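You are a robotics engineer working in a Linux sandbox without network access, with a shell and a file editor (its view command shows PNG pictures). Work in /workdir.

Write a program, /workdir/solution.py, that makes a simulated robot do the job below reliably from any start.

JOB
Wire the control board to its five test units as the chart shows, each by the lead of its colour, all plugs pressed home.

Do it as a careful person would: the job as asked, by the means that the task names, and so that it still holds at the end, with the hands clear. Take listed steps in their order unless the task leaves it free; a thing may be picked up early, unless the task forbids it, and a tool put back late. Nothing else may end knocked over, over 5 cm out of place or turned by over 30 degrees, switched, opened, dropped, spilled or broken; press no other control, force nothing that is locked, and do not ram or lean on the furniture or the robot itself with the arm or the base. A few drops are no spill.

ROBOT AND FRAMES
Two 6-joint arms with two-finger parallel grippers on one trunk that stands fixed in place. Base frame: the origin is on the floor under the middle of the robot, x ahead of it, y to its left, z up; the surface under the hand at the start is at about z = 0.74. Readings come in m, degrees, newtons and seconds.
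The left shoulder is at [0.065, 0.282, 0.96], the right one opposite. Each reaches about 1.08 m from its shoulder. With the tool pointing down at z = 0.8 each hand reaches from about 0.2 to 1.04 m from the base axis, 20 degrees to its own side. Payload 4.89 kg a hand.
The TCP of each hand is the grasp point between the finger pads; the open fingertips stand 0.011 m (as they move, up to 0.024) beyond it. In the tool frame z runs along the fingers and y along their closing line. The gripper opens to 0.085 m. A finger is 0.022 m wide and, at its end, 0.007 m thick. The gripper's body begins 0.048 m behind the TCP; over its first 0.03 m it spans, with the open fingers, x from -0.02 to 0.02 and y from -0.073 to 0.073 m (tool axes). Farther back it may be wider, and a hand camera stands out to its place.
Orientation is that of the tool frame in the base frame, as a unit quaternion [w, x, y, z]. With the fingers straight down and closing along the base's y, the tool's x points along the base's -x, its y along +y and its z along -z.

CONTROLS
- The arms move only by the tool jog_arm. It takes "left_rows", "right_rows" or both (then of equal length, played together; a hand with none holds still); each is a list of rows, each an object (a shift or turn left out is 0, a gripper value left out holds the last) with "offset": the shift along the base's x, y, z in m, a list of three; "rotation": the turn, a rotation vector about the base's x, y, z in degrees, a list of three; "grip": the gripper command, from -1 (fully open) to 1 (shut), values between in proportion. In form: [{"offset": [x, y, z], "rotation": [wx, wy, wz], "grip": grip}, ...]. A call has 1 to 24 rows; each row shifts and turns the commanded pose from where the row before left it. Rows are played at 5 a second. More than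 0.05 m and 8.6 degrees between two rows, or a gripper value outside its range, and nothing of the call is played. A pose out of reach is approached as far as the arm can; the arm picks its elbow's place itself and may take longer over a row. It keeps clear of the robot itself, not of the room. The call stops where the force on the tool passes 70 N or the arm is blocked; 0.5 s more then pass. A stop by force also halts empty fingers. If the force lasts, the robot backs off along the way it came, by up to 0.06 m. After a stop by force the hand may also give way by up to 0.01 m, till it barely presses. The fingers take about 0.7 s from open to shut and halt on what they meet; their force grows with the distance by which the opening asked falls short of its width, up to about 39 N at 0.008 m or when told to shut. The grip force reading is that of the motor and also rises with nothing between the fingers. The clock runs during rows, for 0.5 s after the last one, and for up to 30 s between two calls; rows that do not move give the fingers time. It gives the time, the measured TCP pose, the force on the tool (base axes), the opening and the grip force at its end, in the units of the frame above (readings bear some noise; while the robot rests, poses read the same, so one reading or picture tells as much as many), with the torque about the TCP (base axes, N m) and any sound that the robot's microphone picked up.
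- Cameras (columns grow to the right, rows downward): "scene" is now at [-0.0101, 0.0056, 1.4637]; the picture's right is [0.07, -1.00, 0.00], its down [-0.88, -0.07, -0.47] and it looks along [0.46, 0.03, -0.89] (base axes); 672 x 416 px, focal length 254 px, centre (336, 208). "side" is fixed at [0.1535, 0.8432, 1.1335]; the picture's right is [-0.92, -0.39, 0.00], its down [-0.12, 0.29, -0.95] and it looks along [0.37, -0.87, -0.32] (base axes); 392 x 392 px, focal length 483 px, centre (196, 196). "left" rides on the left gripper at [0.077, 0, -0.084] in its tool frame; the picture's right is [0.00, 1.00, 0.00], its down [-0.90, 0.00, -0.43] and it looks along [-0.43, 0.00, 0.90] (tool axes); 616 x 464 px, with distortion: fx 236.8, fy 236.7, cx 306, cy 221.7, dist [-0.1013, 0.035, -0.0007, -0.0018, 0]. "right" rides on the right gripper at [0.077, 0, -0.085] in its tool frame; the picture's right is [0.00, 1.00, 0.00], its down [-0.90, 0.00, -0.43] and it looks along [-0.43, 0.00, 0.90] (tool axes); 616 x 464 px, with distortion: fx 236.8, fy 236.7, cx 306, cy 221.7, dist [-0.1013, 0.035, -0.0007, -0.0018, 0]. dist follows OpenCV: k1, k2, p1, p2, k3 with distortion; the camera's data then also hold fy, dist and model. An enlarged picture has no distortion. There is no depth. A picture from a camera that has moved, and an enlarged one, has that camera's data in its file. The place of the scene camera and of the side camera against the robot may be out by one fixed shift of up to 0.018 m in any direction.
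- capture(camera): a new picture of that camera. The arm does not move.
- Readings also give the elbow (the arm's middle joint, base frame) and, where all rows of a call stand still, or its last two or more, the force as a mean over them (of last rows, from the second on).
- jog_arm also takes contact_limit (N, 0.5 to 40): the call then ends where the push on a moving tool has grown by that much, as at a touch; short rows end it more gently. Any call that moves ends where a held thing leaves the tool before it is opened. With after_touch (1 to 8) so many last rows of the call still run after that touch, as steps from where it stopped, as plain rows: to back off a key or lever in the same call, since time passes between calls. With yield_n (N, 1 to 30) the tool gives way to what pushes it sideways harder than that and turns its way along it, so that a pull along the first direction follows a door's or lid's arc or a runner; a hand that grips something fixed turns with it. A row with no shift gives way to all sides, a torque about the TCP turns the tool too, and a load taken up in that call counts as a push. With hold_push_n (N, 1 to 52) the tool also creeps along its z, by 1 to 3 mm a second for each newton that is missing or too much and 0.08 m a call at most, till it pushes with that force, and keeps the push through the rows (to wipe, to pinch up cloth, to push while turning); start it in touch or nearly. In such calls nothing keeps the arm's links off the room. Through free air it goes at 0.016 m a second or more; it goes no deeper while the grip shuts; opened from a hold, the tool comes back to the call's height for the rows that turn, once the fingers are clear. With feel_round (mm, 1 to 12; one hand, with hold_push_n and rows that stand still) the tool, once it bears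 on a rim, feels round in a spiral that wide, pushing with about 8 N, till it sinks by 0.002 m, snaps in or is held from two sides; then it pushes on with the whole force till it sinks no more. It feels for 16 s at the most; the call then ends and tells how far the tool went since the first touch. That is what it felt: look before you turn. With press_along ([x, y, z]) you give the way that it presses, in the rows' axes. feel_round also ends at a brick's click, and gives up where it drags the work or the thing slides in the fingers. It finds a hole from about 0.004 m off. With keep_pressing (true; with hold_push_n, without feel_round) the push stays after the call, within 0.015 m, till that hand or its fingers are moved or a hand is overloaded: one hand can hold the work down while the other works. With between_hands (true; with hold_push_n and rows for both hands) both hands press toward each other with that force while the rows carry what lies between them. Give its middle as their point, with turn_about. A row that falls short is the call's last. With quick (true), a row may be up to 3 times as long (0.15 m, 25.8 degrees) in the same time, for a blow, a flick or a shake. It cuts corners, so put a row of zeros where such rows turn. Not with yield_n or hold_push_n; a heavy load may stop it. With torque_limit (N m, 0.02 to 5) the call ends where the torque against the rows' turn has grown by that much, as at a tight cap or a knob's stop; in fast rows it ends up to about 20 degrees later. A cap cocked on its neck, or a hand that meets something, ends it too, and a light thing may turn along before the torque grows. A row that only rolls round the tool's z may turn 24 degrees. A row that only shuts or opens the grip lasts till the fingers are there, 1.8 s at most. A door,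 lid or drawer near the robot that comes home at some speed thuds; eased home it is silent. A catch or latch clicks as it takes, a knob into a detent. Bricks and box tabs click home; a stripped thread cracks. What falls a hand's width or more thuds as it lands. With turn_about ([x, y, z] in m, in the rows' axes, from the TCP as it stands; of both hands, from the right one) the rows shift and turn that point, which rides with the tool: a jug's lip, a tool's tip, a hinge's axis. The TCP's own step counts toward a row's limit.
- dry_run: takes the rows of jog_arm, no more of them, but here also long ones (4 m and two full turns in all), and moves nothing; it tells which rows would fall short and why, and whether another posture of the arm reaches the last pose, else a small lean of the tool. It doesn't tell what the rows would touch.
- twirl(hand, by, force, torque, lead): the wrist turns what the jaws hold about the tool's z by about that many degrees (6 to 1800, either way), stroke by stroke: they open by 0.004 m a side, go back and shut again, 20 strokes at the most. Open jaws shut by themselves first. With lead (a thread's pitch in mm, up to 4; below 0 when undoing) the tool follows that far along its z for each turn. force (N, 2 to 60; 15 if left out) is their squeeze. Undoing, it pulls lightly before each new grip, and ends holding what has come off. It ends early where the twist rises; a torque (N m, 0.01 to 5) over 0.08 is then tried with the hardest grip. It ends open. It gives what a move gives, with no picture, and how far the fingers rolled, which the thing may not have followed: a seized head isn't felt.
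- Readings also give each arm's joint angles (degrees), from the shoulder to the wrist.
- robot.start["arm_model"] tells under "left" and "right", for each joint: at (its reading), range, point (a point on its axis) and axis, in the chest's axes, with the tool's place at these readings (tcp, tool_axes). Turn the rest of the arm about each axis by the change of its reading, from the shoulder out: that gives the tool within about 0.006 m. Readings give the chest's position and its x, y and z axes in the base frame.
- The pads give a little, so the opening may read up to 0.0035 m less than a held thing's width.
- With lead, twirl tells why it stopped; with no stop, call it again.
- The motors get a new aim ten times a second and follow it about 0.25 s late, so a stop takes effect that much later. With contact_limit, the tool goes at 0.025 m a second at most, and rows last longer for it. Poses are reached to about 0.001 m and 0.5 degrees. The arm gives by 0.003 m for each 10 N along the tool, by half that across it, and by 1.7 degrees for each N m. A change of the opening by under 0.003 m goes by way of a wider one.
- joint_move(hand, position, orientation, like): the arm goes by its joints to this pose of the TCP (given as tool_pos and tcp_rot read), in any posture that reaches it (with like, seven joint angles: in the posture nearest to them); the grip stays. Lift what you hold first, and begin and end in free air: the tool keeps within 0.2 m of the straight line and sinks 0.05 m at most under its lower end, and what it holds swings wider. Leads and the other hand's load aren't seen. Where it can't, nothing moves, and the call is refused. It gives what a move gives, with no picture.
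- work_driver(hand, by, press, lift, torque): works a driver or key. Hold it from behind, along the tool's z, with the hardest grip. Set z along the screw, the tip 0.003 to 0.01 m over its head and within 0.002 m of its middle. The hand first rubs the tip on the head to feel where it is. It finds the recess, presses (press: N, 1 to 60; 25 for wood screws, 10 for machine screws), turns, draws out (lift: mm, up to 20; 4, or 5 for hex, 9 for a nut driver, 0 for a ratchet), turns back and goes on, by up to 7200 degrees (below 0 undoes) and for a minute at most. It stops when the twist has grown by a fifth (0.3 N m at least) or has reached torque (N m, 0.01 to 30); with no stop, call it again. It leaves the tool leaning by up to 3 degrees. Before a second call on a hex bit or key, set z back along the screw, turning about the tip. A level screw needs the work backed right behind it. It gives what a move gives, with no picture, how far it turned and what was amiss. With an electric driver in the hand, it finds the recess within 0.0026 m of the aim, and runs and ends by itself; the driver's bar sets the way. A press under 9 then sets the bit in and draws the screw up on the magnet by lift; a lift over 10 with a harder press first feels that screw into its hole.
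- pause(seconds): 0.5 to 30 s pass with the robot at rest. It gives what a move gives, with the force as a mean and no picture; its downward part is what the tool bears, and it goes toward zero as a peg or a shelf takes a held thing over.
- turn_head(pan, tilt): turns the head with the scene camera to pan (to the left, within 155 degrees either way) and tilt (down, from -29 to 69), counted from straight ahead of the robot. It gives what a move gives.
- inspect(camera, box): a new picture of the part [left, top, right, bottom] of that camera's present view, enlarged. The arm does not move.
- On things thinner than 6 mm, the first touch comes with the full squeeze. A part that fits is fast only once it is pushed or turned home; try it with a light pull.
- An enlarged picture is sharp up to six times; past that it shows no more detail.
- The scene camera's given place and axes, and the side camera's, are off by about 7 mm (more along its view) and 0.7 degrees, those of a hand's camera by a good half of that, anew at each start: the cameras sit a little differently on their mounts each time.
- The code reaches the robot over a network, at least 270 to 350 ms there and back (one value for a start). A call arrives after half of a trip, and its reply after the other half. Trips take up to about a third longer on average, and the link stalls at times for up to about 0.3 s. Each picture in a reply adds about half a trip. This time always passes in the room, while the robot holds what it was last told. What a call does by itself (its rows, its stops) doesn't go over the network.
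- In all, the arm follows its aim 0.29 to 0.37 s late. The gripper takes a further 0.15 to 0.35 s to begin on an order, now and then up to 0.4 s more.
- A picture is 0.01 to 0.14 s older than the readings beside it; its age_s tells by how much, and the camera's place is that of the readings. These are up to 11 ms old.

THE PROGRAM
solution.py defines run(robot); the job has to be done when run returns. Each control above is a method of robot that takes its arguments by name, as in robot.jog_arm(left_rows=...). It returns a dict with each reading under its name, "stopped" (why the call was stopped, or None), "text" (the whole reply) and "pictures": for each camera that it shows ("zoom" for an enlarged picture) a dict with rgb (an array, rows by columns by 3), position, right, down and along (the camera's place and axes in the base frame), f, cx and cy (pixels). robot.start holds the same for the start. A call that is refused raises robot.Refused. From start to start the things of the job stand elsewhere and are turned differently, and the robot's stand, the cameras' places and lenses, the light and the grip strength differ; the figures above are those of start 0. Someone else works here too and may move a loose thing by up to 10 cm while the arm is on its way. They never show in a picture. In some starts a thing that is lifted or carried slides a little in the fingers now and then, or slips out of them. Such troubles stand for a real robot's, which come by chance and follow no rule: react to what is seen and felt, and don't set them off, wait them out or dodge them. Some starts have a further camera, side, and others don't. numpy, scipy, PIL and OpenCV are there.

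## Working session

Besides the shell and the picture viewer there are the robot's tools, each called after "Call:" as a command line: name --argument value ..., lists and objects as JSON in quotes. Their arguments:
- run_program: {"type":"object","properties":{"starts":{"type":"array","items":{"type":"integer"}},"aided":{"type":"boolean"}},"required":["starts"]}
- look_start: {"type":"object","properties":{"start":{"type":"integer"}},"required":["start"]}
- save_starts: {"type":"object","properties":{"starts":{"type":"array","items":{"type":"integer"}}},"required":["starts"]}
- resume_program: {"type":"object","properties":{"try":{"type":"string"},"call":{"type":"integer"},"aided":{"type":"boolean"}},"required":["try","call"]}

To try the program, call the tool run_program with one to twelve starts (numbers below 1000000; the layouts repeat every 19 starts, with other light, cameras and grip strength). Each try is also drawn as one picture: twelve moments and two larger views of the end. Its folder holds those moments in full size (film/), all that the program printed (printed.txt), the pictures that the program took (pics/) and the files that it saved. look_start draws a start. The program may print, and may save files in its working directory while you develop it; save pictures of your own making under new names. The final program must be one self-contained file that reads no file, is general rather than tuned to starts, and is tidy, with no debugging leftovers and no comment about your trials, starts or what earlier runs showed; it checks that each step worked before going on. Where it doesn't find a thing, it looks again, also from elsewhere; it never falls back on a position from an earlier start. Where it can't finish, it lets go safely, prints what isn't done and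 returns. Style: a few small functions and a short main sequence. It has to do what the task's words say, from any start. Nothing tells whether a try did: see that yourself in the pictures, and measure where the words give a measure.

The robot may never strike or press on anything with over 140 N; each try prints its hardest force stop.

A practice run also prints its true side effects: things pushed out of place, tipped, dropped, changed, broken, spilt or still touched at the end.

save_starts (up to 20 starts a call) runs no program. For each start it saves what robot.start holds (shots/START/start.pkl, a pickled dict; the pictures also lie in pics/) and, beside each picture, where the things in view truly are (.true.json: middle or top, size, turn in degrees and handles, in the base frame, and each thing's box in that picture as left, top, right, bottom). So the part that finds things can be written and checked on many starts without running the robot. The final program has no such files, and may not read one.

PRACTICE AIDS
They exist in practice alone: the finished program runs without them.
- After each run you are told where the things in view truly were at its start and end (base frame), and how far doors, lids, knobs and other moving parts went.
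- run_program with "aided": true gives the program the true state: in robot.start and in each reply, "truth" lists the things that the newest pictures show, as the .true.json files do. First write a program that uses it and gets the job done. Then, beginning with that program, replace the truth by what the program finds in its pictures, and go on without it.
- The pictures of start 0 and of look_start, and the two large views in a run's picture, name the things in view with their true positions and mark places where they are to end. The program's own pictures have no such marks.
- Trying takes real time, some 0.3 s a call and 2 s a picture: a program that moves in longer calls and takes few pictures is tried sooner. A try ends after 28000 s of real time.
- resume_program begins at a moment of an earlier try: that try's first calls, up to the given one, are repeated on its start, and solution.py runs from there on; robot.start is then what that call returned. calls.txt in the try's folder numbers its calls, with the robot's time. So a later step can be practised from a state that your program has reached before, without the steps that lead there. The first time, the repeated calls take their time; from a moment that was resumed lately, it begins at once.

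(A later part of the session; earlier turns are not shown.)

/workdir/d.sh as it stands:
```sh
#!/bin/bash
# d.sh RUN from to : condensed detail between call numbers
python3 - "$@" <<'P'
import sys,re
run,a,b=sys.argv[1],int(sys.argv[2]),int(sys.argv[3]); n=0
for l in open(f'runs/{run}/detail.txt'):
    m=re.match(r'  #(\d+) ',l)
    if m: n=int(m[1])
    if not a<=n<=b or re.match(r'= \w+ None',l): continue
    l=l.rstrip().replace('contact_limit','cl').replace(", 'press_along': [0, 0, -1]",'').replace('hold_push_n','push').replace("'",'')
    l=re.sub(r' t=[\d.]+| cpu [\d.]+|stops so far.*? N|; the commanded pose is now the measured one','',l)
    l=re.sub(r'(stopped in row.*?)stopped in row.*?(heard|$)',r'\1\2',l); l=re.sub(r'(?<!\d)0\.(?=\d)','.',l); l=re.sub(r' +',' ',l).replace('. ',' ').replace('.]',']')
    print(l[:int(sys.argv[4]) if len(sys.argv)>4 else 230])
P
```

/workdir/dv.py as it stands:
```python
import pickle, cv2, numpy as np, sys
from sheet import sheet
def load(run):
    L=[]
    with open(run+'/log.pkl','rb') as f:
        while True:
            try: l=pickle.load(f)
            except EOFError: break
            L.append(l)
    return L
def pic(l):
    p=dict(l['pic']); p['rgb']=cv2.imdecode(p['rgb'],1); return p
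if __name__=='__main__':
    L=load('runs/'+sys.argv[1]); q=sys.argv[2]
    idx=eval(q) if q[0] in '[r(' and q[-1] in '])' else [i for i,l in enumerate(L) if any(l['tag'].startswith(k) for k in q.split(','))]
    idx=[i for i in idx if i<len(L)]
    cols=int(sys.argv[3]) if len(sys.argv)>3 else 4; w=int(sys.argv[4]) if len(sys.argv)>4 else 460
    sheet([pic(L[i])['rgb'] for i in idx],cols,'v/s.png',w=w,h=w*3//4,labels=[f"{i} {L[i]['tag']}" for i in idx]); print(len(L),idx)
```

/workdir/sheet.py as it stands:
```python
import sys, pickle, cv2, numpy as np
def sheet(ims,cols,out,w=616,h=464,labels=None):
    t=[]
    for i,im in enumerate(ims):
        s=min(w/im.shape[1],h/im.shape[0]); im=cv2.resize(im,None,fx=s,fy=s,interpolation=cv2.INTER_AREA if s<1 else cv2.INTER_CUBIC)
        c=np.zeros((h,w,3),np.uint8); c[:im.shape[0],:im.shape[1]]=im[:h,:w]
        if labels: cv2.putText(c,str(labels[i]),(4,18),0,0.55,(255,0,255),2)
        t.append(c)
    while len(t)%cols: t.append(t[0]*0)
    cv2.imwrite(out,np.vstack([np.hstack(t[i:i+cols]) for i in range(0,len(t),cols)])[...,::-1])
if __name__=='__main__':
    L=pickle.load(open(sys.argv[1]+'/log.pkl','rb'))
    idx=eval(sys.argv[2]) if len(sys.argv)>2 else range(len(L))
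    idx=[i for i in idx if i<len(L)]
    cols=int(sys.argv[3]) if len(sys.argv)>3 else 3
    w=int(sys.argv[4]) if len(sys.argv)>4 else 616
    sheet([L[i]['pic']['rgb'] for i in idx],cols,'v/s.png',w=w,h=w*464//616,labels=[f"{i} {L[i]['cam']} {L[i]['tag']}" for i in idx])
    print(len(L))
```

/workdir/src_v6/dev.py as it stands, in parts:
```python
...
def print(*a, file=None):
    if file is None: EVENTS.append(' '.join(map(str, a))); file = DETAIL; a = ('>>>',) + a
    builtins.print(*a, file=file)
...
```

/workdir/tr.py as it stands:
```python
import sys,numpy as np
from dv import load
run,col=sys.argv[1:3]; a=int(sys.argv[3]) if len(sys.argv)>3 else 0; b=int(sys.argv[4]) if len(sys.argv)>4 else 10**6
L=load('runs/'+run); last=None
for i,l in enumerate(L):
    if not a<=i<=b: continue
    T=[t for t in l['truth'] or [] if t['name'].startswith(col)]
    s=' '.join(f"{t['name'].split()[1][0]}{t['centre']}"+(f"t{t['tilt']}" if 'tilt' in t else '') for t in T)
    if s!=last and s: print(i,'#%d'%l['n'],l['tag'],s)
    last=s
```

View /workdir/v/s.png

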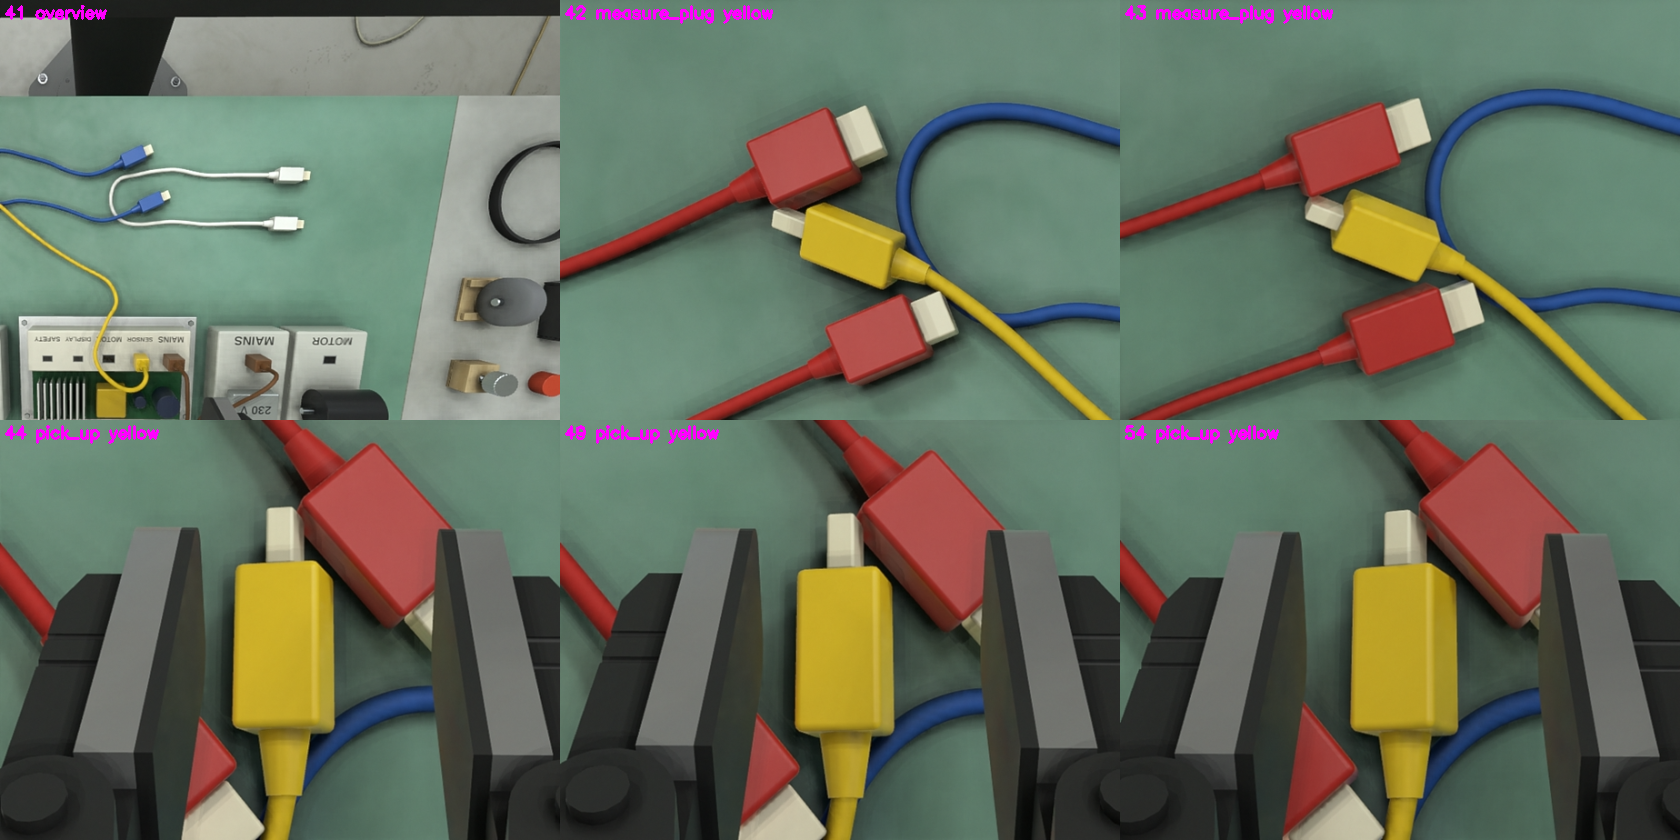

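```bash
cd /workdir && grep -n "pic .* pick_up" runs/023_start67/detail.txt | tr '\n' ' '; echo; grep -n "pic .* pick_up" runs/023_start69/detail.txt | tr '\n' ' '; echo; grep -n "pic .* pick_up" runs/023_start68/detail.txt | tr '\n' ' '
```

```text
84:  #62 pic 26 pick_up brown 142:  #95 pic 32 pick_up brown 193:  #129 pic 38 pick_up yellow 249:  #166 pic 44 pick_up yellow 274:  #182 pic 49 pick_up yellow 300:  #199 pic 54 pick_up yellow 363:  #239 pic 60 pick_up yellow 414:  #273 pic 66 pick_up red 470:  #310 pic 72 pick_up red 521:  #344 pic 78 pick_up white 575:  #379 pic 84 pick_up white 625:  #412 pic 90 pick_up blue 652:  #430 pic 95 pick_up blue 677:  #446 pic 100 pick_up blue 702:  #462 pic 105 pick_up blue 728:  #479 pic 110 pick_up blue 760:  #499 pic 117 pick_up blue 785:  #515 pic 122 pick_up blue 811:  #532 pic 127 pick_up blue 837:  #549 pic 132 pick_up blue 921:  #597 pic 146 pick_up blue 948:  #615 pic 151 pick_up blue 975:  #633 pic 156 pick_up blue 1001:  #650 pic 161 pick_up blue 1027:  #667 pic 166 pick_up blue 1060:  #688 pic 173 pick_up blue 1087:  #706 pic 178 pick_up blue 1114:  #724 pic 183 pick_up blue 1140:  #741 pic 188 pick_up blue 1224:  #789 pic 202 pick_up blue 1250:  #806 pic 207 pick_up blue 1276:  #823 pic 212 pick_up blue 1303:  #841 pic 217 pick_up blue 1330:  #859 pic 222 pick_up blue 1384:  #894 pic 228 pick_up blue 
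84:  #62 pic 26 pick_up brown 143:  #96 pic 32 pick_up brown 184:  #119 pic 37 pick_up brown 235:  #153 pic 43 pick_up yellow 289:  #188 pic 49 pick_up yellow 315:  #205 pic 54 pick_up yellow 340:  #221 pic 59 pick_up yellow 404:  #262 pic 65 pick_up yellow 430:  #279 pic 70 pick_up yellow 457:  #297 pic 75 pick_up yellow 523:  #340 pic 81 pick_up yellow 574:  #374 pic 87 pick_up white 653:  #427 pic 94 pick_up white 706:  #463 pic 100 pick_up blue 763:  #501 pic 106 pick_up blue 813:  #534 pic 112 pick_up red 873:  #573 pic 118 pick_up red 
84:  #62 pic 26 pick_up brown 140:  #93 pic 32 pick_up brown 175:  #116 pic 37 pick_up brown 223:  #147 pic 43 pick_up yellow 278:  #183 pic 49 pick_up yellow 327:  #215 pic 55 pick_up red 382:  #251 pic 61 pick_up red 409:  #269 pic 66 pick_up red 457:  #300 pic 72 pick_up white 512:  #336 pic 78 pick_up white 563:  #370 pic 84 pick_up blue 619:  #407 pic 90 pick_up blue 
```

```bash
cd /workdir && python3 - <<'P'
from dv import *
ims=[];lab=[]
for run,idx in (('023_start67',[44,87,88,90,110,146]),('023_start69',[48,49,65,104,110]),('023_start68',[61])):
    L=load('runs/'+run)
    for i in idx: ims.append(pic(L[i])['rgb']); lab.append(f"{run[-2:]} {i} {L[i]['tag']}")
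sheet(ims,4,'v/s.png',w=460,h=345,labels=lab)
P
./d.sh 023_start67 405 432 200
```

```text
 #405 L 6 [.4511, .2168, .9568] [ -0 -10 -0] F [-.1, .5, -.3] gap .0215
 #406 pic 89 measure_plug blue
= fit_plug blue[.325 .1564 .746 ][53 -5 -5] q1.06 ERR [ 0 .4 -0 ] dtilt -5
= measure_plug blue[.325 .1564 .7456][53 0 0] q1.06 ERR [ 0 .4 -.4] dtilt 0
grip_to_seat left blue[.325 .1564 .7456][53 0 0] q1.06 .0000
= grip_to_seat Grip(0,0,37,.0052) 
pick_up left blue[.325 .1564 .7456][53 0 0] q1.06 Grip(0,0,37,.0052)
 #410 L 2 [.451, .2166, .9568] [ -0 -10 0] F [.1, -.5, -.2] gap .0237
 #411 L 22 [.3153, .144, .8055] [-127 -53 0] F [-.8, -.3, -.5] gap .0237
 #412 pic 90 pick_up blue
= fit_again blue[.3246 .1572 .7456][53 0 0] q.95 ERR [-.4 1.2 -.4] dtilt 0
 #413 L 2 {cl: 7} [.3136, .1428, .776] [-127 -53 0] F [.1, -.2, 1.6] gap .0242
 #414 L 2 {cl: 7} [.3135, .1429, .7759] [-127 -53 0] F [.4, .8, 3.0] gap .0235
 #415 L 2 {cl: 7} [.3141, .1426, .7759] [-127 -53 -0] F [-3.5, 1.0, 7.8] gap .0235
 #416 L 2 {cl: 7} [.3143, .1427, .7758] [-127 -53 -0] F [-1.4, -.1, 2.9] gap .0235 stopped in row 1 (left hand): the force on the tool changed by as much as was asked; the commanded pose now lies on t
>>> blue lead: something is in the fingers way
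overview left (0, 0)
 #417 L 6 [.3149, .1417, .9607] [-128 -53 -0] F [.1, .0, .0] gap .0235
 #418 L 18 [.4591, .0486, 1.0177] [ -0 -15 -0] F [.4, -.3, .0] gap .0235
 #419 pic 91 overview
 #420 pic 92 overview
= overview ((, [ .3598 -.142 .7493]), (, [.3598 .238 .7493])) 
plug_spots blue ((, [ .3598 -.142 .7493]), (, [.3598 .238 .7493]))
= plug_spots (([.3302 .1483 .7493], True)) 
measure_plug left blue [.3302 .1483 .7493]
 #421 L 4 [.3696, .079, .9593] [ 0 -10 0] F [.0, -1.1, .6] gap .0235
 #422 pic 93 measure_plug blue
 #423 L 6 [.4504, .218, .9609] [ -0 -10 -0] F [-1.0, .4, -.5] gap .0235
 #424 pic 94 measure_plug blue
= fit_plug blue[.3252 .1565 .7457][53 -3 -5] q1.10 ERR [ .2 .5 -.3] dtilt -3
= measure_plug blue[.3252 .1565 .7456][53 0 0] q1.10 ERR [ .2 .5 -.4] dtilt 0
grip_to_seat left blue[.3252 .1565 .7456][53 0 0] q1.10 1.5000
= grip_to_seat Grip(0,0,37,.0052) 
pick_up left blue[.3252 .1565 .7456][53 0 0] q1.10 Grip(0,0,37,.0052)
 #428 L 2 [.4503, .2178, .9609] [ -0 -10 -0] F [.4, .2, -.7] gap .0235
 #429 L 22 [.3154, .144, .8011] [-127 -53 0] F [.1, .6, -.4] gap .0235
 #430 pic 95 pick_up blue
= fit_again blue[.3245 .1572 .7456][53 0 0] q.93 ERR [-.5 1.2 -.4] dtilt 0
 #431 L 2 {cl: 7} [.3147, .1432, .776] [-127 -53 0] F [-.6, .0, .4] gap .0235 stopped in row 2 (left hand): the force on the tool changed by as much as was asked; the commanded pose now lies on the ro
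 #432 L 2 {cl: 7} [.3147, .1432, .776] [-127 -53 0] F [.3, -.6, .6] gap .024 stopped in row 1 (left hand): the force on the tool changed by as much as was asked; the commanded pose now lies on the row
>>> blue lead: something is in the fingers way
overview left (0, 0)
```

View /workdir/v/s.png

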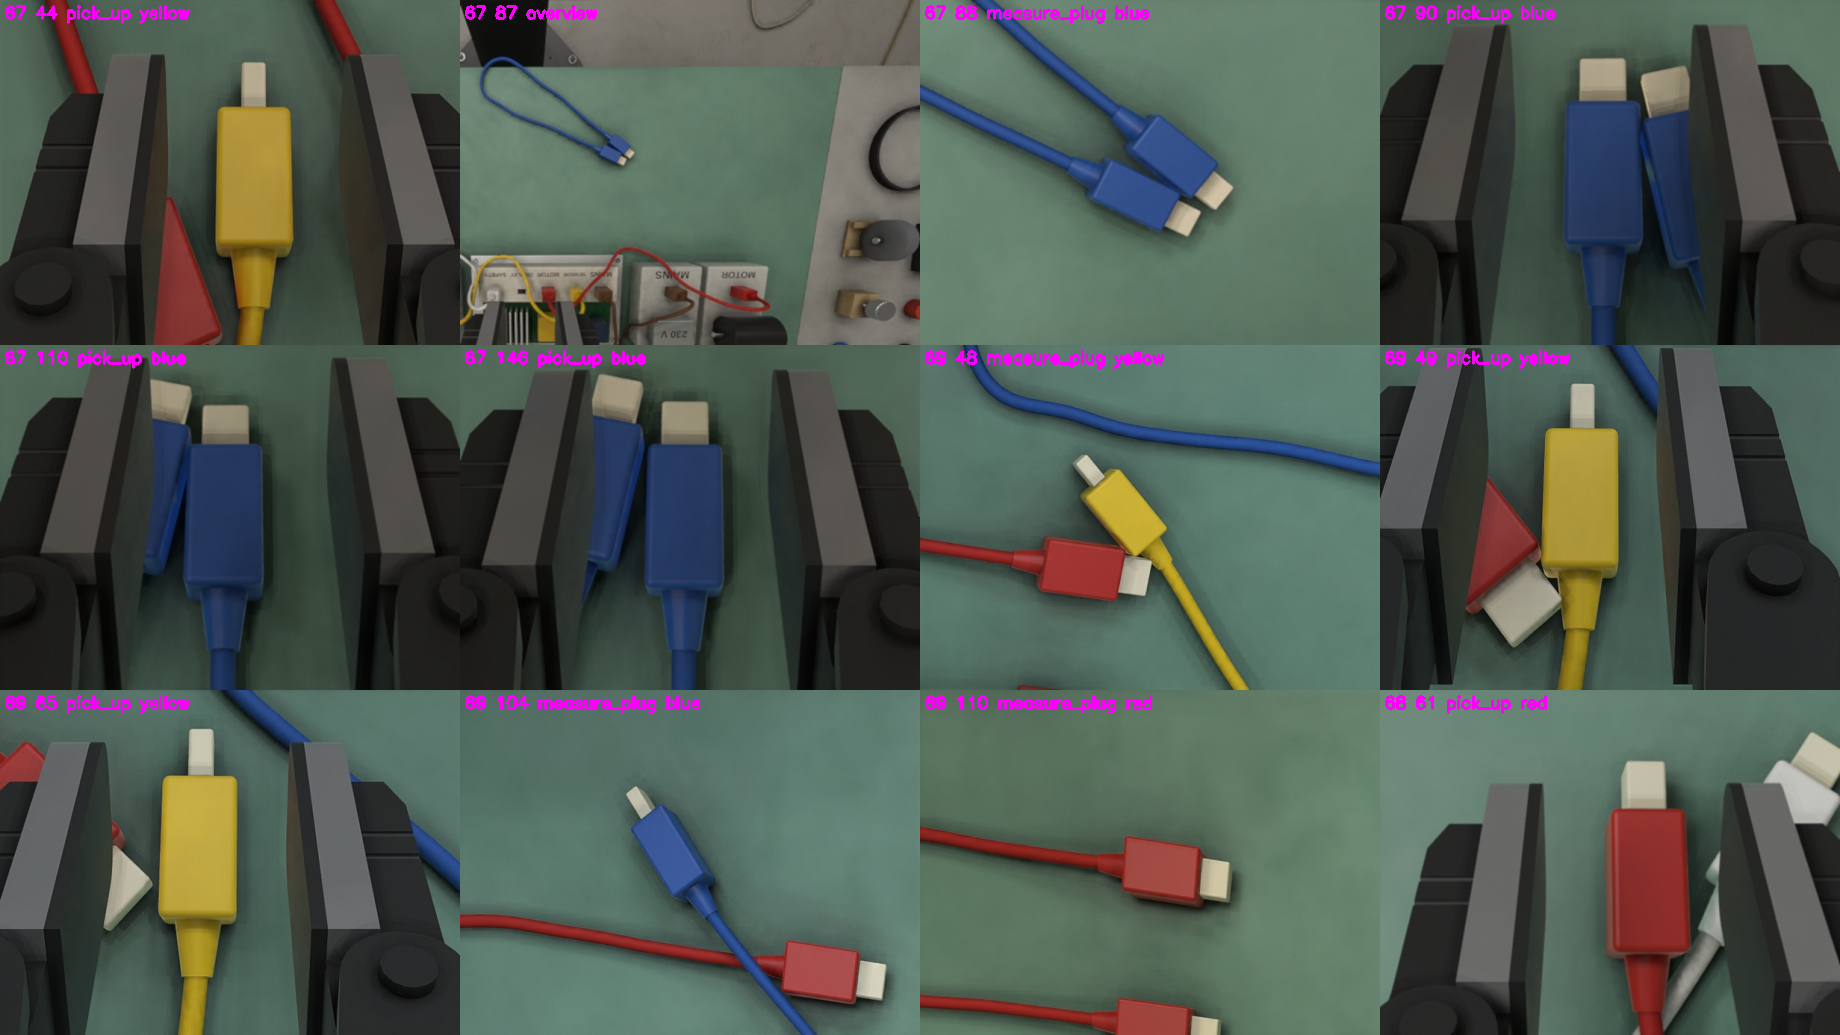

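```bash
cd /workdir && ./d.sh 023_start69 378 425 190; python3 tr.py 023_start69 white 86 200 | cut -c1-170 | head -40
```

```text
 #378 L 2 {cl: 7} [.3276, .0778, .7646] [-71 -47 0] F [.7, .3, .0] gap .0239
 #379 L 2 [.3276, .0778, .7647] [-71 -47 0] F [-.2, -.4, .4] gap .0131
 #380 L 4 [.3258, .0787, .8586] [-71 -47 -0] F [.0, -.4, -.4] gap .0131
= pick_up white[-.0025 0 .0249][ -0 -47 0] q.94 
draw_clear left white {again: False}
 #381 L 16 {cl: 6} [.272, -.1666, 1.1503] [-100 -15 -0] F [.6, -.1, -.3] gap .0129
 #382 L 10 [.3189, -.0402, .8857] [-100 -15 0] F [-.3, -.2, -.3] gap .0129
 #384 L 14 [.3214, -.0472, .8833] [ 0 -15 -0] F [.0, -.4, .2] gap .0135
measure_held left white[-.0025 0 .0249][ -0 -47 0] q.94
 #385 pic 88 measure_held white
= fit_held_plug white[ .3172 -.0473 .8586][-180 31 0] q.92 ERR [-.8 .7 -.4] dtilt 1
= fit_held_plug white[ .3176 -.0474 .858 ][-180 33 -90] q.44 ERR [-.4 .6 -1 ] dtilt -1
= measure_held white[-.0023 0 .025 ][ -0 -45 0] q.92 
 #387 L 10 [.4101, -.0421, .8314] [ 0 44 0] F [-.1, -.3, .5] gap .0135
 #388 L 2 {cl: 7} [.4315, -.0441, .8153] [-0 45 0] F [.5, -.4, .4] gap .0135
press_home left white[-.0023 0 .025 ][ -0 -45 0] q.92
 #389 L 5 {push: 16, feel_round: 6} [.4285, -.0443, .8042] [-0 49 1] F [-.1, -.4, 1.4] gap .013 stopped in row 5 (left hand): it sank and bears again, or is held from two sides the left tool
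 #390 L 2 [.4311, -.0436, .8063] [-1 45 1] F [-.2, -.4, .2] gap .013
 #391 L 2 [.4311, -.0435, .8063] [-0 45 1] F [-.1, -.8, .1] gap .0171
 #392 L 2 [.431, -.044, .8093] [-0 45 1] F [.3, -.9, .1] gap .0171
 #393 L 2 [.431, -.0442, .8095] [-0 45 -0] F [-.5, -1.1, .2] gap .0129
 #394 L 5 {push: 16} [.4306, -.0442, .8081] [ 0 45 -0] F [-1.0, .5, 14.9] gap .0129
= press_home False 
 #395 L 4 [.4128, -.0437, .8566] [-0 44 0] F [.4, -.4, -.5] gap .0126
 #396 L 9 [.3179, -.0432, .8853] [ -0 -15 0] F [-.2, .1, -1.0] gap .0126
measure_held left white[-.0023 0 .025 ][ -0 -45 0] q.92
 #397 pic 89 measure_held white
= fit_held_plug white[ .3114 -.043 .8598][180 29 -0] q.94 ERR [-.6 0 .8] dtilt -0
= fit_held_plug white[ .3118 -.0432 .8592][180 31 90] q.44 ERR [-.2 -.2 .2] dtilt -2
= measure_held white[-.0002 0 .0263][ -0 -44 0] q.94 
 #399 L 10 [.4106, -.0431, .8336] [ 0 46 0] F [.0, -.3, -.2] gap .0126
sweep_mouth left [ .428 -.0438 .8058] axes[-0 46 0]
 #400 L 2 {cl: 3} [.4096, -.0443, .8148] [ 0 46 -0] F [-.8, -.2, -.5] gap .0126 stopped in row 2 (left hand): the force on the tool changed by as much as was asked; the commanded pose now li
 #401 L 3 {cl: 9} [.4304, -.0429, .8155] [ 0 46 -0] F [-.1, -.2, -.6] gap .0126
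 #402 L 2 {cl: 7} [.4283, -.0443, .8174] [ 0 46 -0] F [.4, -1.1, .2] gap .0126
press_home left white[-.0002 0 .0263][ -0 -44 0] q.94
 #403 L 5 {push: 16, feel_round: 6} [.4254, -.0442, .805] [ 1 53 -0] F [-1.1, .2, 2.7] gap .0126 stopped in row 5 (left hand): it sank and bears again, or is held from two sides the left too
 #404 L 2 [.4295, -.044, .8082] [-0 46 -0] F [-3.1, -1.1, 1.9] gap .0126
 #405 L 2 [.4294, -.044, .8083] [-0 46 -0] F [.2, -.2, 1.0] gap .0169
 #406 L 2 [.4303, -.044, .8112] [ 1 46 -0] F [-.6, .2, .3] gap .0169
 #407 L 2 [.4303, -.0439, .8112] [ 0 46 -0] F [-.4, .2, .0] gap .0127
 #408 L 5 {push: 16} [.4295, -.0441, .8099] [ 1 47 -1] F [-1.2, 2.8, 15.3] gap .0127 heard: snap
press_firmly left
 #409 L 5 {push: 26} [.4293, -.0443, .8097] [ 0 48 0] F [-3.0, 3.7, 25.2] gap .0127
 #410 L 5 {push: 2} [.4302, -.0443, .8116] [-0 46 0] F [.4, -.2, 2.5] gap .0127
= press_home True 
let_go left
 #411 L 2 [.4301, -.0441, .8109] [-0 46 0] F [-.8, -.3, .6] gap .0214
 #412 L 6 [.3151, -.0426, .9225] [-0 46 0] F [-.4, -.5, 1.0] gap .0214
overview right (0, 0)
 #413 L 2 [.3153, -.0447, .9473] [-0 46 0] F [.0, -.2, .2] gap .0214
 #414 L 15 [.4491, .3283, 1.379] [ 0 -0 0] F [-.1, .7, 1.7] gap .0214
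 #415 R 14 [.4113, -.0023, 1.0163] [ -0 -15 -0] F [.0, .4, .4] gap .0216
 #416 pic 90 overview
 #417 pic 91 overview
= overview ((, [ .31 -.1919 .7494]), (, [.31 .1881 .7494])) 
plug_spots white ((, [ .31 -.1919 .7494]), (, [.31 .1881 .7494]))
= plug_spots (([ .2648 -.1905 .7494], True), ([.4672 .1782 .7864], True), ([ .5128 -.229 .7864], True), ([ .496 -.1745 .7864], False), ([.5035 .1013 .7864], False), ([ .5098 -.1347 .7864], F
measure_plug right white [ .2648 -.1905 .7494]
 #418 R 5 [.3865, -.1236, .9643] [ 0 -10 0] F [-.1, .0, .0] gap .0216
 #419 pic 92 measure_plug white
 #420 R 5 [.3031, -.258, .961] [ 0 -10 0] F [.4, -.7, .0] gap .0216
 #421 pic 93 measure_plug white
= fit_plug white[ .2649 -.1913 .7462][-135 -1 5] q1.00 ERR [-.1 -.3 .2] dtilt -1
= measure_plug white[ .2649 -.1913 .7457][-135 0 0] q1.00 ERR [-.1 -.3 -.3] dtilt 0
grip_to_seat right white[ .2649 -.1913 .7457][-135 0 0] q1.00 .0000
= grip_to_seat Grip(0,0,43,.0052) 
pick_up right white[ .2649 -.1913 .7457][-135 0 0] q1.00 Grip(0,0,43,.0052)
 #425 R 2 [.3031, -.258, .961] [ -0 -10 -0] F [.3, .1, .1] gap .0237
86 #368 measure_plug white l[0.351, 0.042, 0.744] p[0.322, 0.092, 0.746]t90 p[0.368, 0.108, 0.746]t90
88 #385 measure_held white l[0.26, -0.098, 0.798] p[0.318, -0.048, 0.859]t58 p[0.255, -0.178, 0.75]t80
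89 #397 measure_held white l[0.321, -0.094, 0.785] p[0.312, -0.043, 0.859]t61 p[0.264, -0.19, 0.746]t90
90 #416 overview  l[0.364, -0.104, 0.765] p[0.448, -0.044, 0.791]t5 p[0.265, -0.191, 0.746]t90
95 #437 measure_held white l[0.383, -0.107, 0.818] p[0.448, -0.044, 0.791]t5 p[0.317, -0.18, 0.86]t58
96 #452 overview  l[0.417, -0.117, 0.788] p[0.448, -0.044, 0.791]t5 p[0.45, -0.18, 0.788]t0
101 #475 measure_held blue l[0.417, -0.117, 0.787] p[0.448, -0.044, 0.791]t5 p[0.45, -0.18, 0.788]t0
102 #490 overview  l[0.418, -0.116, 0.786] p[0.448, -0.044, 0.791]t5 p[0.45, -0.18, 0.788]t0
107 #508 measure_held blue l[0.418, -0.117, 0.785] p[0.448, -0.044, 0.791]t5 p[0.45, -0.18, 0.788]t0
134 #654 standing_out  l[0.418, -0.118, 0.784] p[0.448, -0.044, 0.791]t5 p[0.45, -0.18, 0.788]t0
158 #753 standing_out  l[0.418, -0.118, 0.784] p[0.448, -0.045, 0.791]t5 p[0.45, -0.18, 0.788]t0
```

```bash
cd /workdir && grep -n "pic .* standing_out" runs/023_start69/detail.txt | tr '\n' ' ' | cut -c1-1500; echo; grep -n "standing_out .*white, port\|press_again" -A0 runs/023_start69/detail.txt | head; python3 dv.py 023_start69 '[86,90,96,133,134,135]' 3 600
```

```text
911:  #599 pic 120 standing_out  917:  #602 pic 121 standing_out  923:  #605 pic 122 standing_out  927:  #608 pic 123 standing_out  931:  #611 pic 124 standing_out  937:  #614 pic 125 standing_out  943:  #617 pic 126 standing_out  951:  #622 pic 127 standing_out  957:  #625 pic 128 standing_out  963:  #628 pic 129 standing_out  969:  #631 pic 130 standing_out  973:  #634 pic 131 standing_out  977:  #637 pic 132 standing_out  983:  #640 pic 133 standing_out  1010:  #654 pic 134 standing_out  1016:  #657 pic 135 standing_out  1022:  #660 pic 136 standing_out  1028:  #663 pic 137 standing_out  1034:  #666 pic 138 standing_out  1042: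  #671 pic 139 standing_out  1048:  #674 pic 140 standing_out  1054:  #677 pic 141 standing_out  1060:  #680 pic 142 standing_out  1064:  #683 pic 143 standing_out  1068:  #686 pic 144 standing_out  1074:  #689 pic 145 standing_out  1102:  #704 pic 146 standing_out  1108:  #707 pic 147 standing_out  1114:  #710 pic 148 standing_out  1120:  #713 pic 149 standing_out  1126:  #716 pic 150 standing_out  1134:  #721 pic 151 standing_out  1140:  #724 pic 152 standing_out  1146:  #727 pic 153 standing_out  1152:  #730 pic 154 standing_out  1156:  #733 pic 155 standing_out  1160:  #736 pic 156 standing_out  1166:  #739 pic 157 standing_out  1193:  #753 pic 158 standing_out  1199:  #756 pic 159 standing_out  1205:  #759 pic 160 standing_out  1211:  #762 pic 161 standing_out  1217:  #765 pic 162 standing_out  1225:  #770 pic 163 standing_out  1231:  #773 pic 16

966:standing_out right  (white, port) 
--
987:press_again (left, right)  (white, port) 
--
1005:= press_again True  cpu 0.1
--
1057:standing_out right  (white, port) 
--
1078:press_again (left, right)  (white, port) 
--
170 [86, 90, 96, 133, 134, 135]
```

View /workdir/v/s.png

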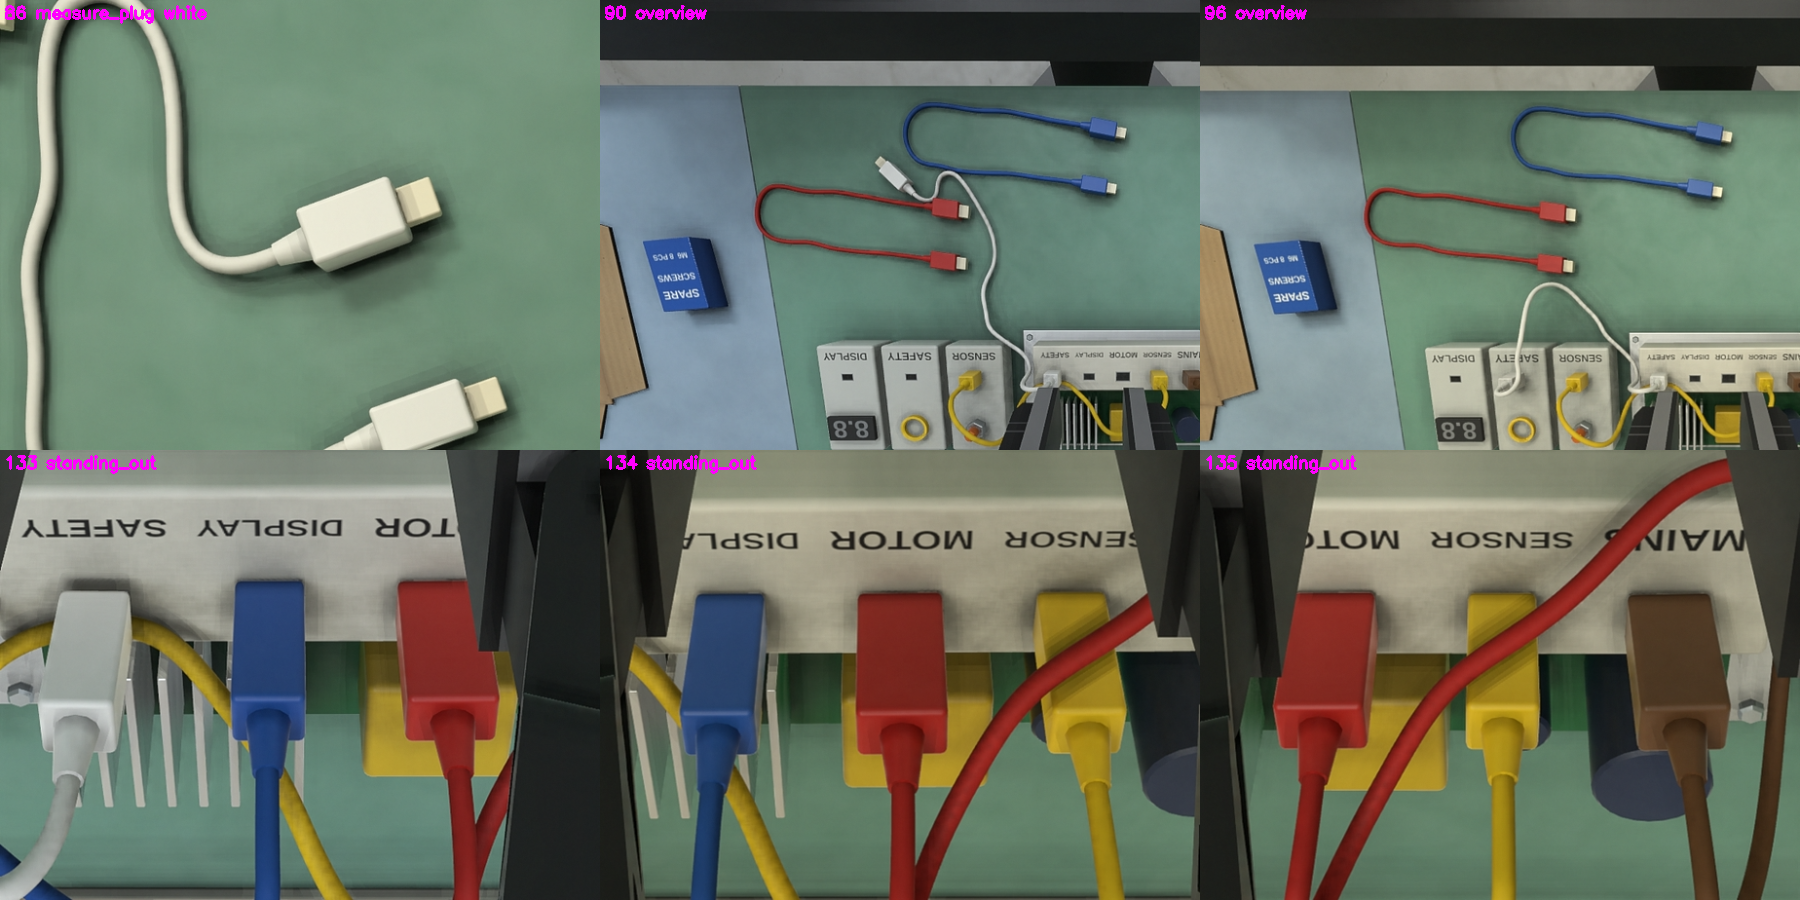

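```bash
cd /workdir && cat > t39.py <<'P'
import sys,re,glob,pickle,numpy as np
from scipy.spatial.transform import Rotation
sys.path.insert(0,'.')
import importlib.util
src=''.join(open('src/'+f).read() for f in ('a_base.py','b_survey.py','b2_plug.py','c_hand.py','d_plan.py','e_work.py'))
S={}; exec(src,S)
from dv import load
out=[]
for run in sorted(sum([glob.glob(f'runs/{p}*') for p in sys.argv[1:]],[])):
    try: W=pickle.load(open(run+'/wiring.pkl','rb'))[0]
    except Exception: continue
    top=np.mean([s[2] for p in W.values() for s in p])
    L=open(run+'/detail.txt').read().split('\n')
    for i,l in enumerate(L):
        if l.startswith('press_home'):
            m=re.match(r'press_home (\w+) +(\w+)\[(.*?)\]\[(.*?)\]',l); c=np.array(m[3].split(),float)
            j=i+1
            while j<len(L) and not L[j].startswith('= press_home'): j+=1
            if j==len(L): continue
            moves=[x for x in L[i:j] if ' t=' in x]
            def pose(x):
                m=re.search(r'\[([-\d.]+), ([-\d.]+), ([-\d.]+)\] \[(.*?)\] F',x); return np.array(m.groups()[:3],float),np.array(m[4].split(),float)
            p0,a0=pose(L[i-1]); p,a=pose(moves[-1])
            cz=(p+S['tool_axes'](*a0)@c)[2]-top-0.0113
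            regrip=any("{'hold_push_n': 16, 'press_along'" in x for x in moves)
            f=pose(moves[0]); cf=(f[0]+S['tool_axes'](*f[1])@c)[2]-top-0.0113
            out.append((run[5:],m[2],round(p[1],3),'True' in L[j],regrip,round((cz-0.003*regrip)*1e3,1),round(cf*1e3,1),round((p[2]-p0[2]+0.012-0.003*regrip)*1e3,1)))
ok=np.array([o[5] for o in out if o[3]]); print(len(ok),np.percentile(ok,[0,5,25,50,75,95,99,100]))
for o in out:
    if not o[3] or o[4] or o[5]>0.5: print(o)
P
python3 t39.py 023; python3 t39.py 022
```

```text
123 [-2.5   -1.4   -0.8   -0.5   -0.1    0.3    1.224  2.8  ]
('023_start58', 'white', np.float64(-0.197), True, False, np.float64(0.6), np.float64(0.9), np.float64(0.3))
('023_start61', 'red', np.float64(0.23), True, True, np.float64(-1.4), np.float64(-0.0), np.float64(-2.0))
('023_start69', 'white', np.float64(-0.044), False, True, np.float64(1.3), np.float64(1.8), np.float64(1.8))
('023_start69', 'white', np.float64(-0.044), True, True, np.float64(2.8), np.float64(1.6), np.float64(3.2))
('023_start71', 'white', np.float64(-0.044), True, False, np.float64(1.4), np.float64(1.1), np.float64(0.4))
('023_start74', 'white', np.float64(-0.044), False, True, np.float64(-1.5), np.float64(0.7), np.float64(-1.3))
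121 [-5.   -3.3  -1.2  -0.5  -0.1   0.4   0.84  1.2 ]
('022_start38', 'yellow', np.float64(0.052), False, False, np.float64(0.5), np.float64(2.1), np.float64(0.3))
('022_start38', 'yellow', np.float64(0.051), False, False, np.float64(0.7), np.float64(1.6), np.float64(0.6))
('022_start38', 'yellow', np.float64(0.052), False, False, np.float64(0.5), np.float64(2.5), np.float64(3.4))
('022_start38', 'yellow', np.float64(0.051), False, False, np.float64(0.8), np.float64(1.9), np.float64(0.7))
('022_start38', 'yellow', np.float64(0.052), False, False, np.float64(1.3), np.float64(1.8), np.float64(1.0))
('022_start38', 'yellow', np.float64(0.051), False, False, np.float64(2.2), np.float64(2.7), np.float64(1.9))
('022_start38', 'yellow', np.float64(0.052), False, False, np.float64(-1.1), np.float64(2.2), np.float64(-1.7))
('022_start38', 'yellow', np.float64(0.052), False, False, np.float64(0.7), np.float64(2.4), np.float64(0.9))
('022_start38', 'yellow', np.float64(0.052), False, False, np.float64(1.0), np.float64(2.6), np.float64(1.0))
('022_start38', 'yellow', np.float64(0.052), False, False, np.float64(0.8), np.float64(2.1), np.float64(0.0))
('022_start38', 'yellow', np.float64(0.052), False, False, np.float64(0.5), np.float64(1.5), np.float64(0.4))
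('022_start38', 'yellow', np.float64(0.052), False, False, np.float64(1.4), np.float64(2.0), np.float64(1.8))
('022_start38', 'yellow', np.float64(0.052), False, False, np.float64(0.2), np.float64(1.8), np.float64(0.6))
('022_start38', 'yellow', np.float64(0.051), False, False, np.float64(0.1), np.float64(1.8), np.float64(0.4))
('022_start38', 'yellow', np.float64(0.052), False, False, np.float64(0.7), np.float64(2.4), np.float64(0.4))
('022_start38', 'yellow', np.float64(0.05), False, False, np.float64(0.6), np.float64(2.1), np.float64(0.4))
('022_start38', 'yellow', np.float64(0.052), False, False, np.float64(0.5), np.float64(2.4), np.float64(0.7))
('022_start38', 'yellow', np.float64(0.052), False, False, np.float64(0.1), np.float64(2.0), np.float64(-1.1))
('022_start38', 'yellow', np.float64(0.053), False, False, np.float64(0.1), np.float64(2.3), np.float64(-0.3))
('022_start38', 'yellow', np.float64(0.053), False, False, np.float64(-0.3), np.float64(2.2), np.float64(-0.3))
('022_start38', 'yellow', np.float64(0.053), False, False, np.float64(-1.5), np.float64(1.8), np.float64(-1.0))
('022_start38', 'yellow', np.float64(0.053), False, False, np.float64(-0.4), np.float64(1.9), np.float64(0.3))
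('022_start38', 'yellow', np.float64(0.053), False, False, np.float64(-1.6), np.float64(1.7), np.float64(-2.5))
('022_start38', 'yellow', np.float64(0.052), False, False, np.float64(-0.6), np.float64(2.2), np.float64(-0.5))
('022_start39', 'yellow', np.float64(0.052), False, False, np.float64(0.3), np.float64(1.9), np.float64(-0.1))
('022_start39', 'yellow', np.float64(0.052), False, False, np.float64(1.2), np.float64(2.2), np.float64(1.1))
('022_start39', 'yellow', np.float64(0.053), False, False, np.float64(2.0), np.float64(2.6), np.float64(1.8))
('022_start39', 'yellow', np.float64(0.052), False, False, np.float64(2.1), np.float64(2.9), np.float64(1.5))
('022_start39', 'brown', np.float64(0.174), False, False, np.float64(5.0), np.float64(5.4), np.float64(5.1))
('022_start42', 'yellow', np.float64(0.003), False, False, np.float64(-1.3), np.float64(1.4), np.float64(-1.4))
('022_start42', 'yellow', np.float64(0.002), False, False, np.float64(-0.0), np.float64(1.3), np.float64(-0.0))
('022_start42', 'yellow', np.float64(0.002), False, False, np.float64(2.1), np.float64(2.7), np.float64(1.3))
('022_start42', 'yellow', np.float64(0.003), False, False, np.float64(0.4), np.float64(1.6), np.float64(0.6))
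('022_start42', 'yellow', np.float64(0.002), False, False, np.float64(1.2), np.float64(2.2), np.float64(1.2))
('022_start42', 'yellow', np.float64(0.003), False, False, np.float64(1.8), np.float64(2.1), np.float64(2.1))
('022_start42', 'yellow', np.float64(0.032), False, False, np.float64(18.2), np.float64(17.4), np.float64(3.9))
('022_start42', 'yellow', np.float64(0.002), False, False, np.float64(1.5), np.float64(2.4), np.float64(1.7))
('022_start42', 'yellow', np.float64(0.002), False, False, np.float64(-0.6), np.float64(1.3), np.float64(-0.4))
('022_start42', 'yellow', np.float64(0.002), False, False, np.float64(2.2), np.float64(2.6), np.float64(2.3))
('022_start42', 'yellow', np.float64(0.031), False, False, np.float64(18.0), np.float64(18.7), np.float64(3.4))
('022_start42', 'yellow', np.float64(0.041), False, False, np.float64(25.1), np.float64(25.1), np.float64(3.9))
('022_start42', 'yellow', np.float64(0.027), False, False, np.float64(12.4), np.float64(12.4), np.float64(4.6))
('022_start42', 'yellow', np.float64(0.002), False, False, np.float64(0.8), np.float64(2.1), np.float64(0.9))
('022_start42', 'yellow', np.float64(0.002), False, False, np.float64(-0.9), np.float64(1.8), np.float64(-0.6))
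('022_start42', 'yellow', np.float64(0.002), False, False, np.float64(2.5), np.float64(3.4), np.float64(2.4))
('022_start42', 'yellow', np.float64(0.002), False, False, np.float64(-0.1), np.float64(1.8), np.float64(-0.4))
('022_start42', 'yellow', np.float64(0.002), False, False, np.float64(3.3), np.float64(3.9), np.float64(2.8))
('022_start42', 'yellow', np.float64(0.002), False, False, np.float64(1.3), np.float64(2.2), np.float64(1.1))
('022_start42', 'yellow', np.float64(0.002), False, False, np.float64(0.4), np.float64(1.7), np.float64(0.4))
('022_start42', 'yellow', np.float64(0.002), False, False, np.float64(2.3), np.float64(2.6), np.float64(1.5))
('022_start42', 'yellow', np.float64(0.002), False, False, np.float64(0.9), np.float64(1.8), np.float64(0.6))
('022_start43', 'blue', np.float64(-0.012), False, False, np.float64(0.5), np.float64(2.4), np.float64(-0.0))
('022_start49', 'brown', np.float64(0.171), False, False, np.float64(4.2), np.float64(4.2), np.float64(4.6))
('022_start49', 'yellow', np.float64(0.052), False, False, np.float64(1.2), np.float64(2.2), np.float64(0.8))
('022_start49', 'yellow', np.float64(0.052), False, False, np.float64(0.7), np.float64(1.7), np.float64(1.1))
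('022_start49', 'yellow', np.float64(0.052), False, False, np.float64(1.5), np.float64(2.1), np.float64(1.2))
('022_start49', 'yellow', np.float64(0.052), False, False, np.float64(0.3), np.float64(1.9), np.float64(0.1))
('022_start49', 'yellow', np.float64(0.052), False, False, np.float64(1.1), np.float64(1.7), np.float64(0.4))
('022_start49', 'yellow', np.float64(0.052), False, False, np.float64(0.7), np.float64(1.3), np.float64(1.0))
('022_start49', 'yellow', np.float64(0.052), False, False, np.float64(-0.4), np.float64(1.7), np.float64(-0.6))
('022_start49', 'yellow', np.float64(0.052), False, False, np.float64(1.1), np.float64(2.1), np.float64(1.0))
('022_start49', 'yellow', np.float64(0.052), False, False, np.float64(0.7), np.float64(2.1), np.float64(0.6))
('022_start49', 'yellow', np.float64(0.033), False, False, np.float64(6.7), np.float64(6.7), np.float64(7.0))
('022_start49', 'yellow', np.float64(0.011), False, False, np.float64(33.5), np.float64(34.2), np.float64(11.5))
('022_start49', 'yellow', np.float64(0.036), False, False, np.float64(3.6), np.float64(3.3), np.float64(4.0))
('022_start49', 'white', np.float64(-0.203), False, False, np.float64(0.9), np.float64(2.3), np.float64(-0.1))
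('022_start50', 'blue', np.float64(-0.263), True, False, np.float64(0.6), np.float64(0.7), np.float64(0.8))
('022_start52', 'yellow', np.float64(0.052), True, False, np.float64(0.9), np.float64(1.1), np.float64(1.1))
('022_start52', 'yellow', np.float64(-0.12), False, False, np.float64(4.1), np.float64(4.1), np.float64(4.0))
('022_start52', 'yellow', np.float64(-0.12), True, False, np.float64(1.2), np.float64(1.4), np.float64(1.5))
('022_start53', 'yellow', np.float64(0.052), False, False, np.float64(-2.2), np.float64(1.0), np.float64(-1.9))
('022_start53', 'yellow', np.float64(0.052), False, False, np.float64(1.2), np.float64(2.2), np.float64(1.6))
('022_start53', 'yellow', np.float64(0.052), False, False, np.float64(-0.2), np.float64(1.6), np.float64(0.1))
('022_start53', 'yellow', np.float64(0.052), False, False, np.float64(-0.4), np.float64(1.0), np.float64(-0.2))
('022_start53', 'yellow', np.float64(0.052), False, False, np.float64(0.6), np.float64(1.6), np.float64(-0.3))
('022_start53', 'yellow', np.float64(0.052), False, False, np.float64(1.0), np.float64(2.7), np.float64(0.7))
('022_start53', 'yellow', np.float64(0.053), False, False, np.float64(7.4), np.float64(7.4), np.float64(7.1))
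('022_start53', 'yellow', np.float64(0.053), False, False, np.float64(-1.5), np.float64(2.0), np.float64(-1.4))
('022_start53', 'yellow', np.float64(0.054), False, False, np.float64(7.1), np.float64(7.1), np.float64(7.1))
('022_start53', 'yellow', np.float64(0.054), False, False, np.float64(4.4), np.float64(4.4), np.float64(3.9))
('022_start53', 'yellow', np.float64(0.052), False, False, np.float64(-0.7), np.float64(-0.2), np.float64(-0.3))
('022_start53', 'yellow', np.float64(0.053), False, False, np.float64(2.0), np.float64(2.4), np.float64(1.9))
('022_start53', 'yellow', np.float64(0.052), False, False, np.float64(0.9), np.float64(2.4), np.float64(1.5))
('022_start53', 'yellow', np.float64(0.052), False, False, np.float64(1.7), np.float64(2.3), np.float64(2.1))
('022_start53', 'yellow', np.float64(0.052), False, False, np.float64(1.2), np.float64(1.8), np.float64(1.5))
('022_start53', 'yellow', np.float64(0.052), False, False, np.float64(-1.5), np.float64(1.9), np.float64(-0.7))
('022_start53', 'yellow', np.float64(0.052), False, False, np.float64(-1.7), np.float64(1.8), np.float64(-2.3))
('022_start53', 'yellow', np.float64(0.052), False, False, np.float64(1.3), np.float64(2.8), np.float64(1.3))
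('022_start55', 'yellow', np.float64(0.052), False, False, np.float64(1.0), np.float64(1.7), np.float64(0.7))
```

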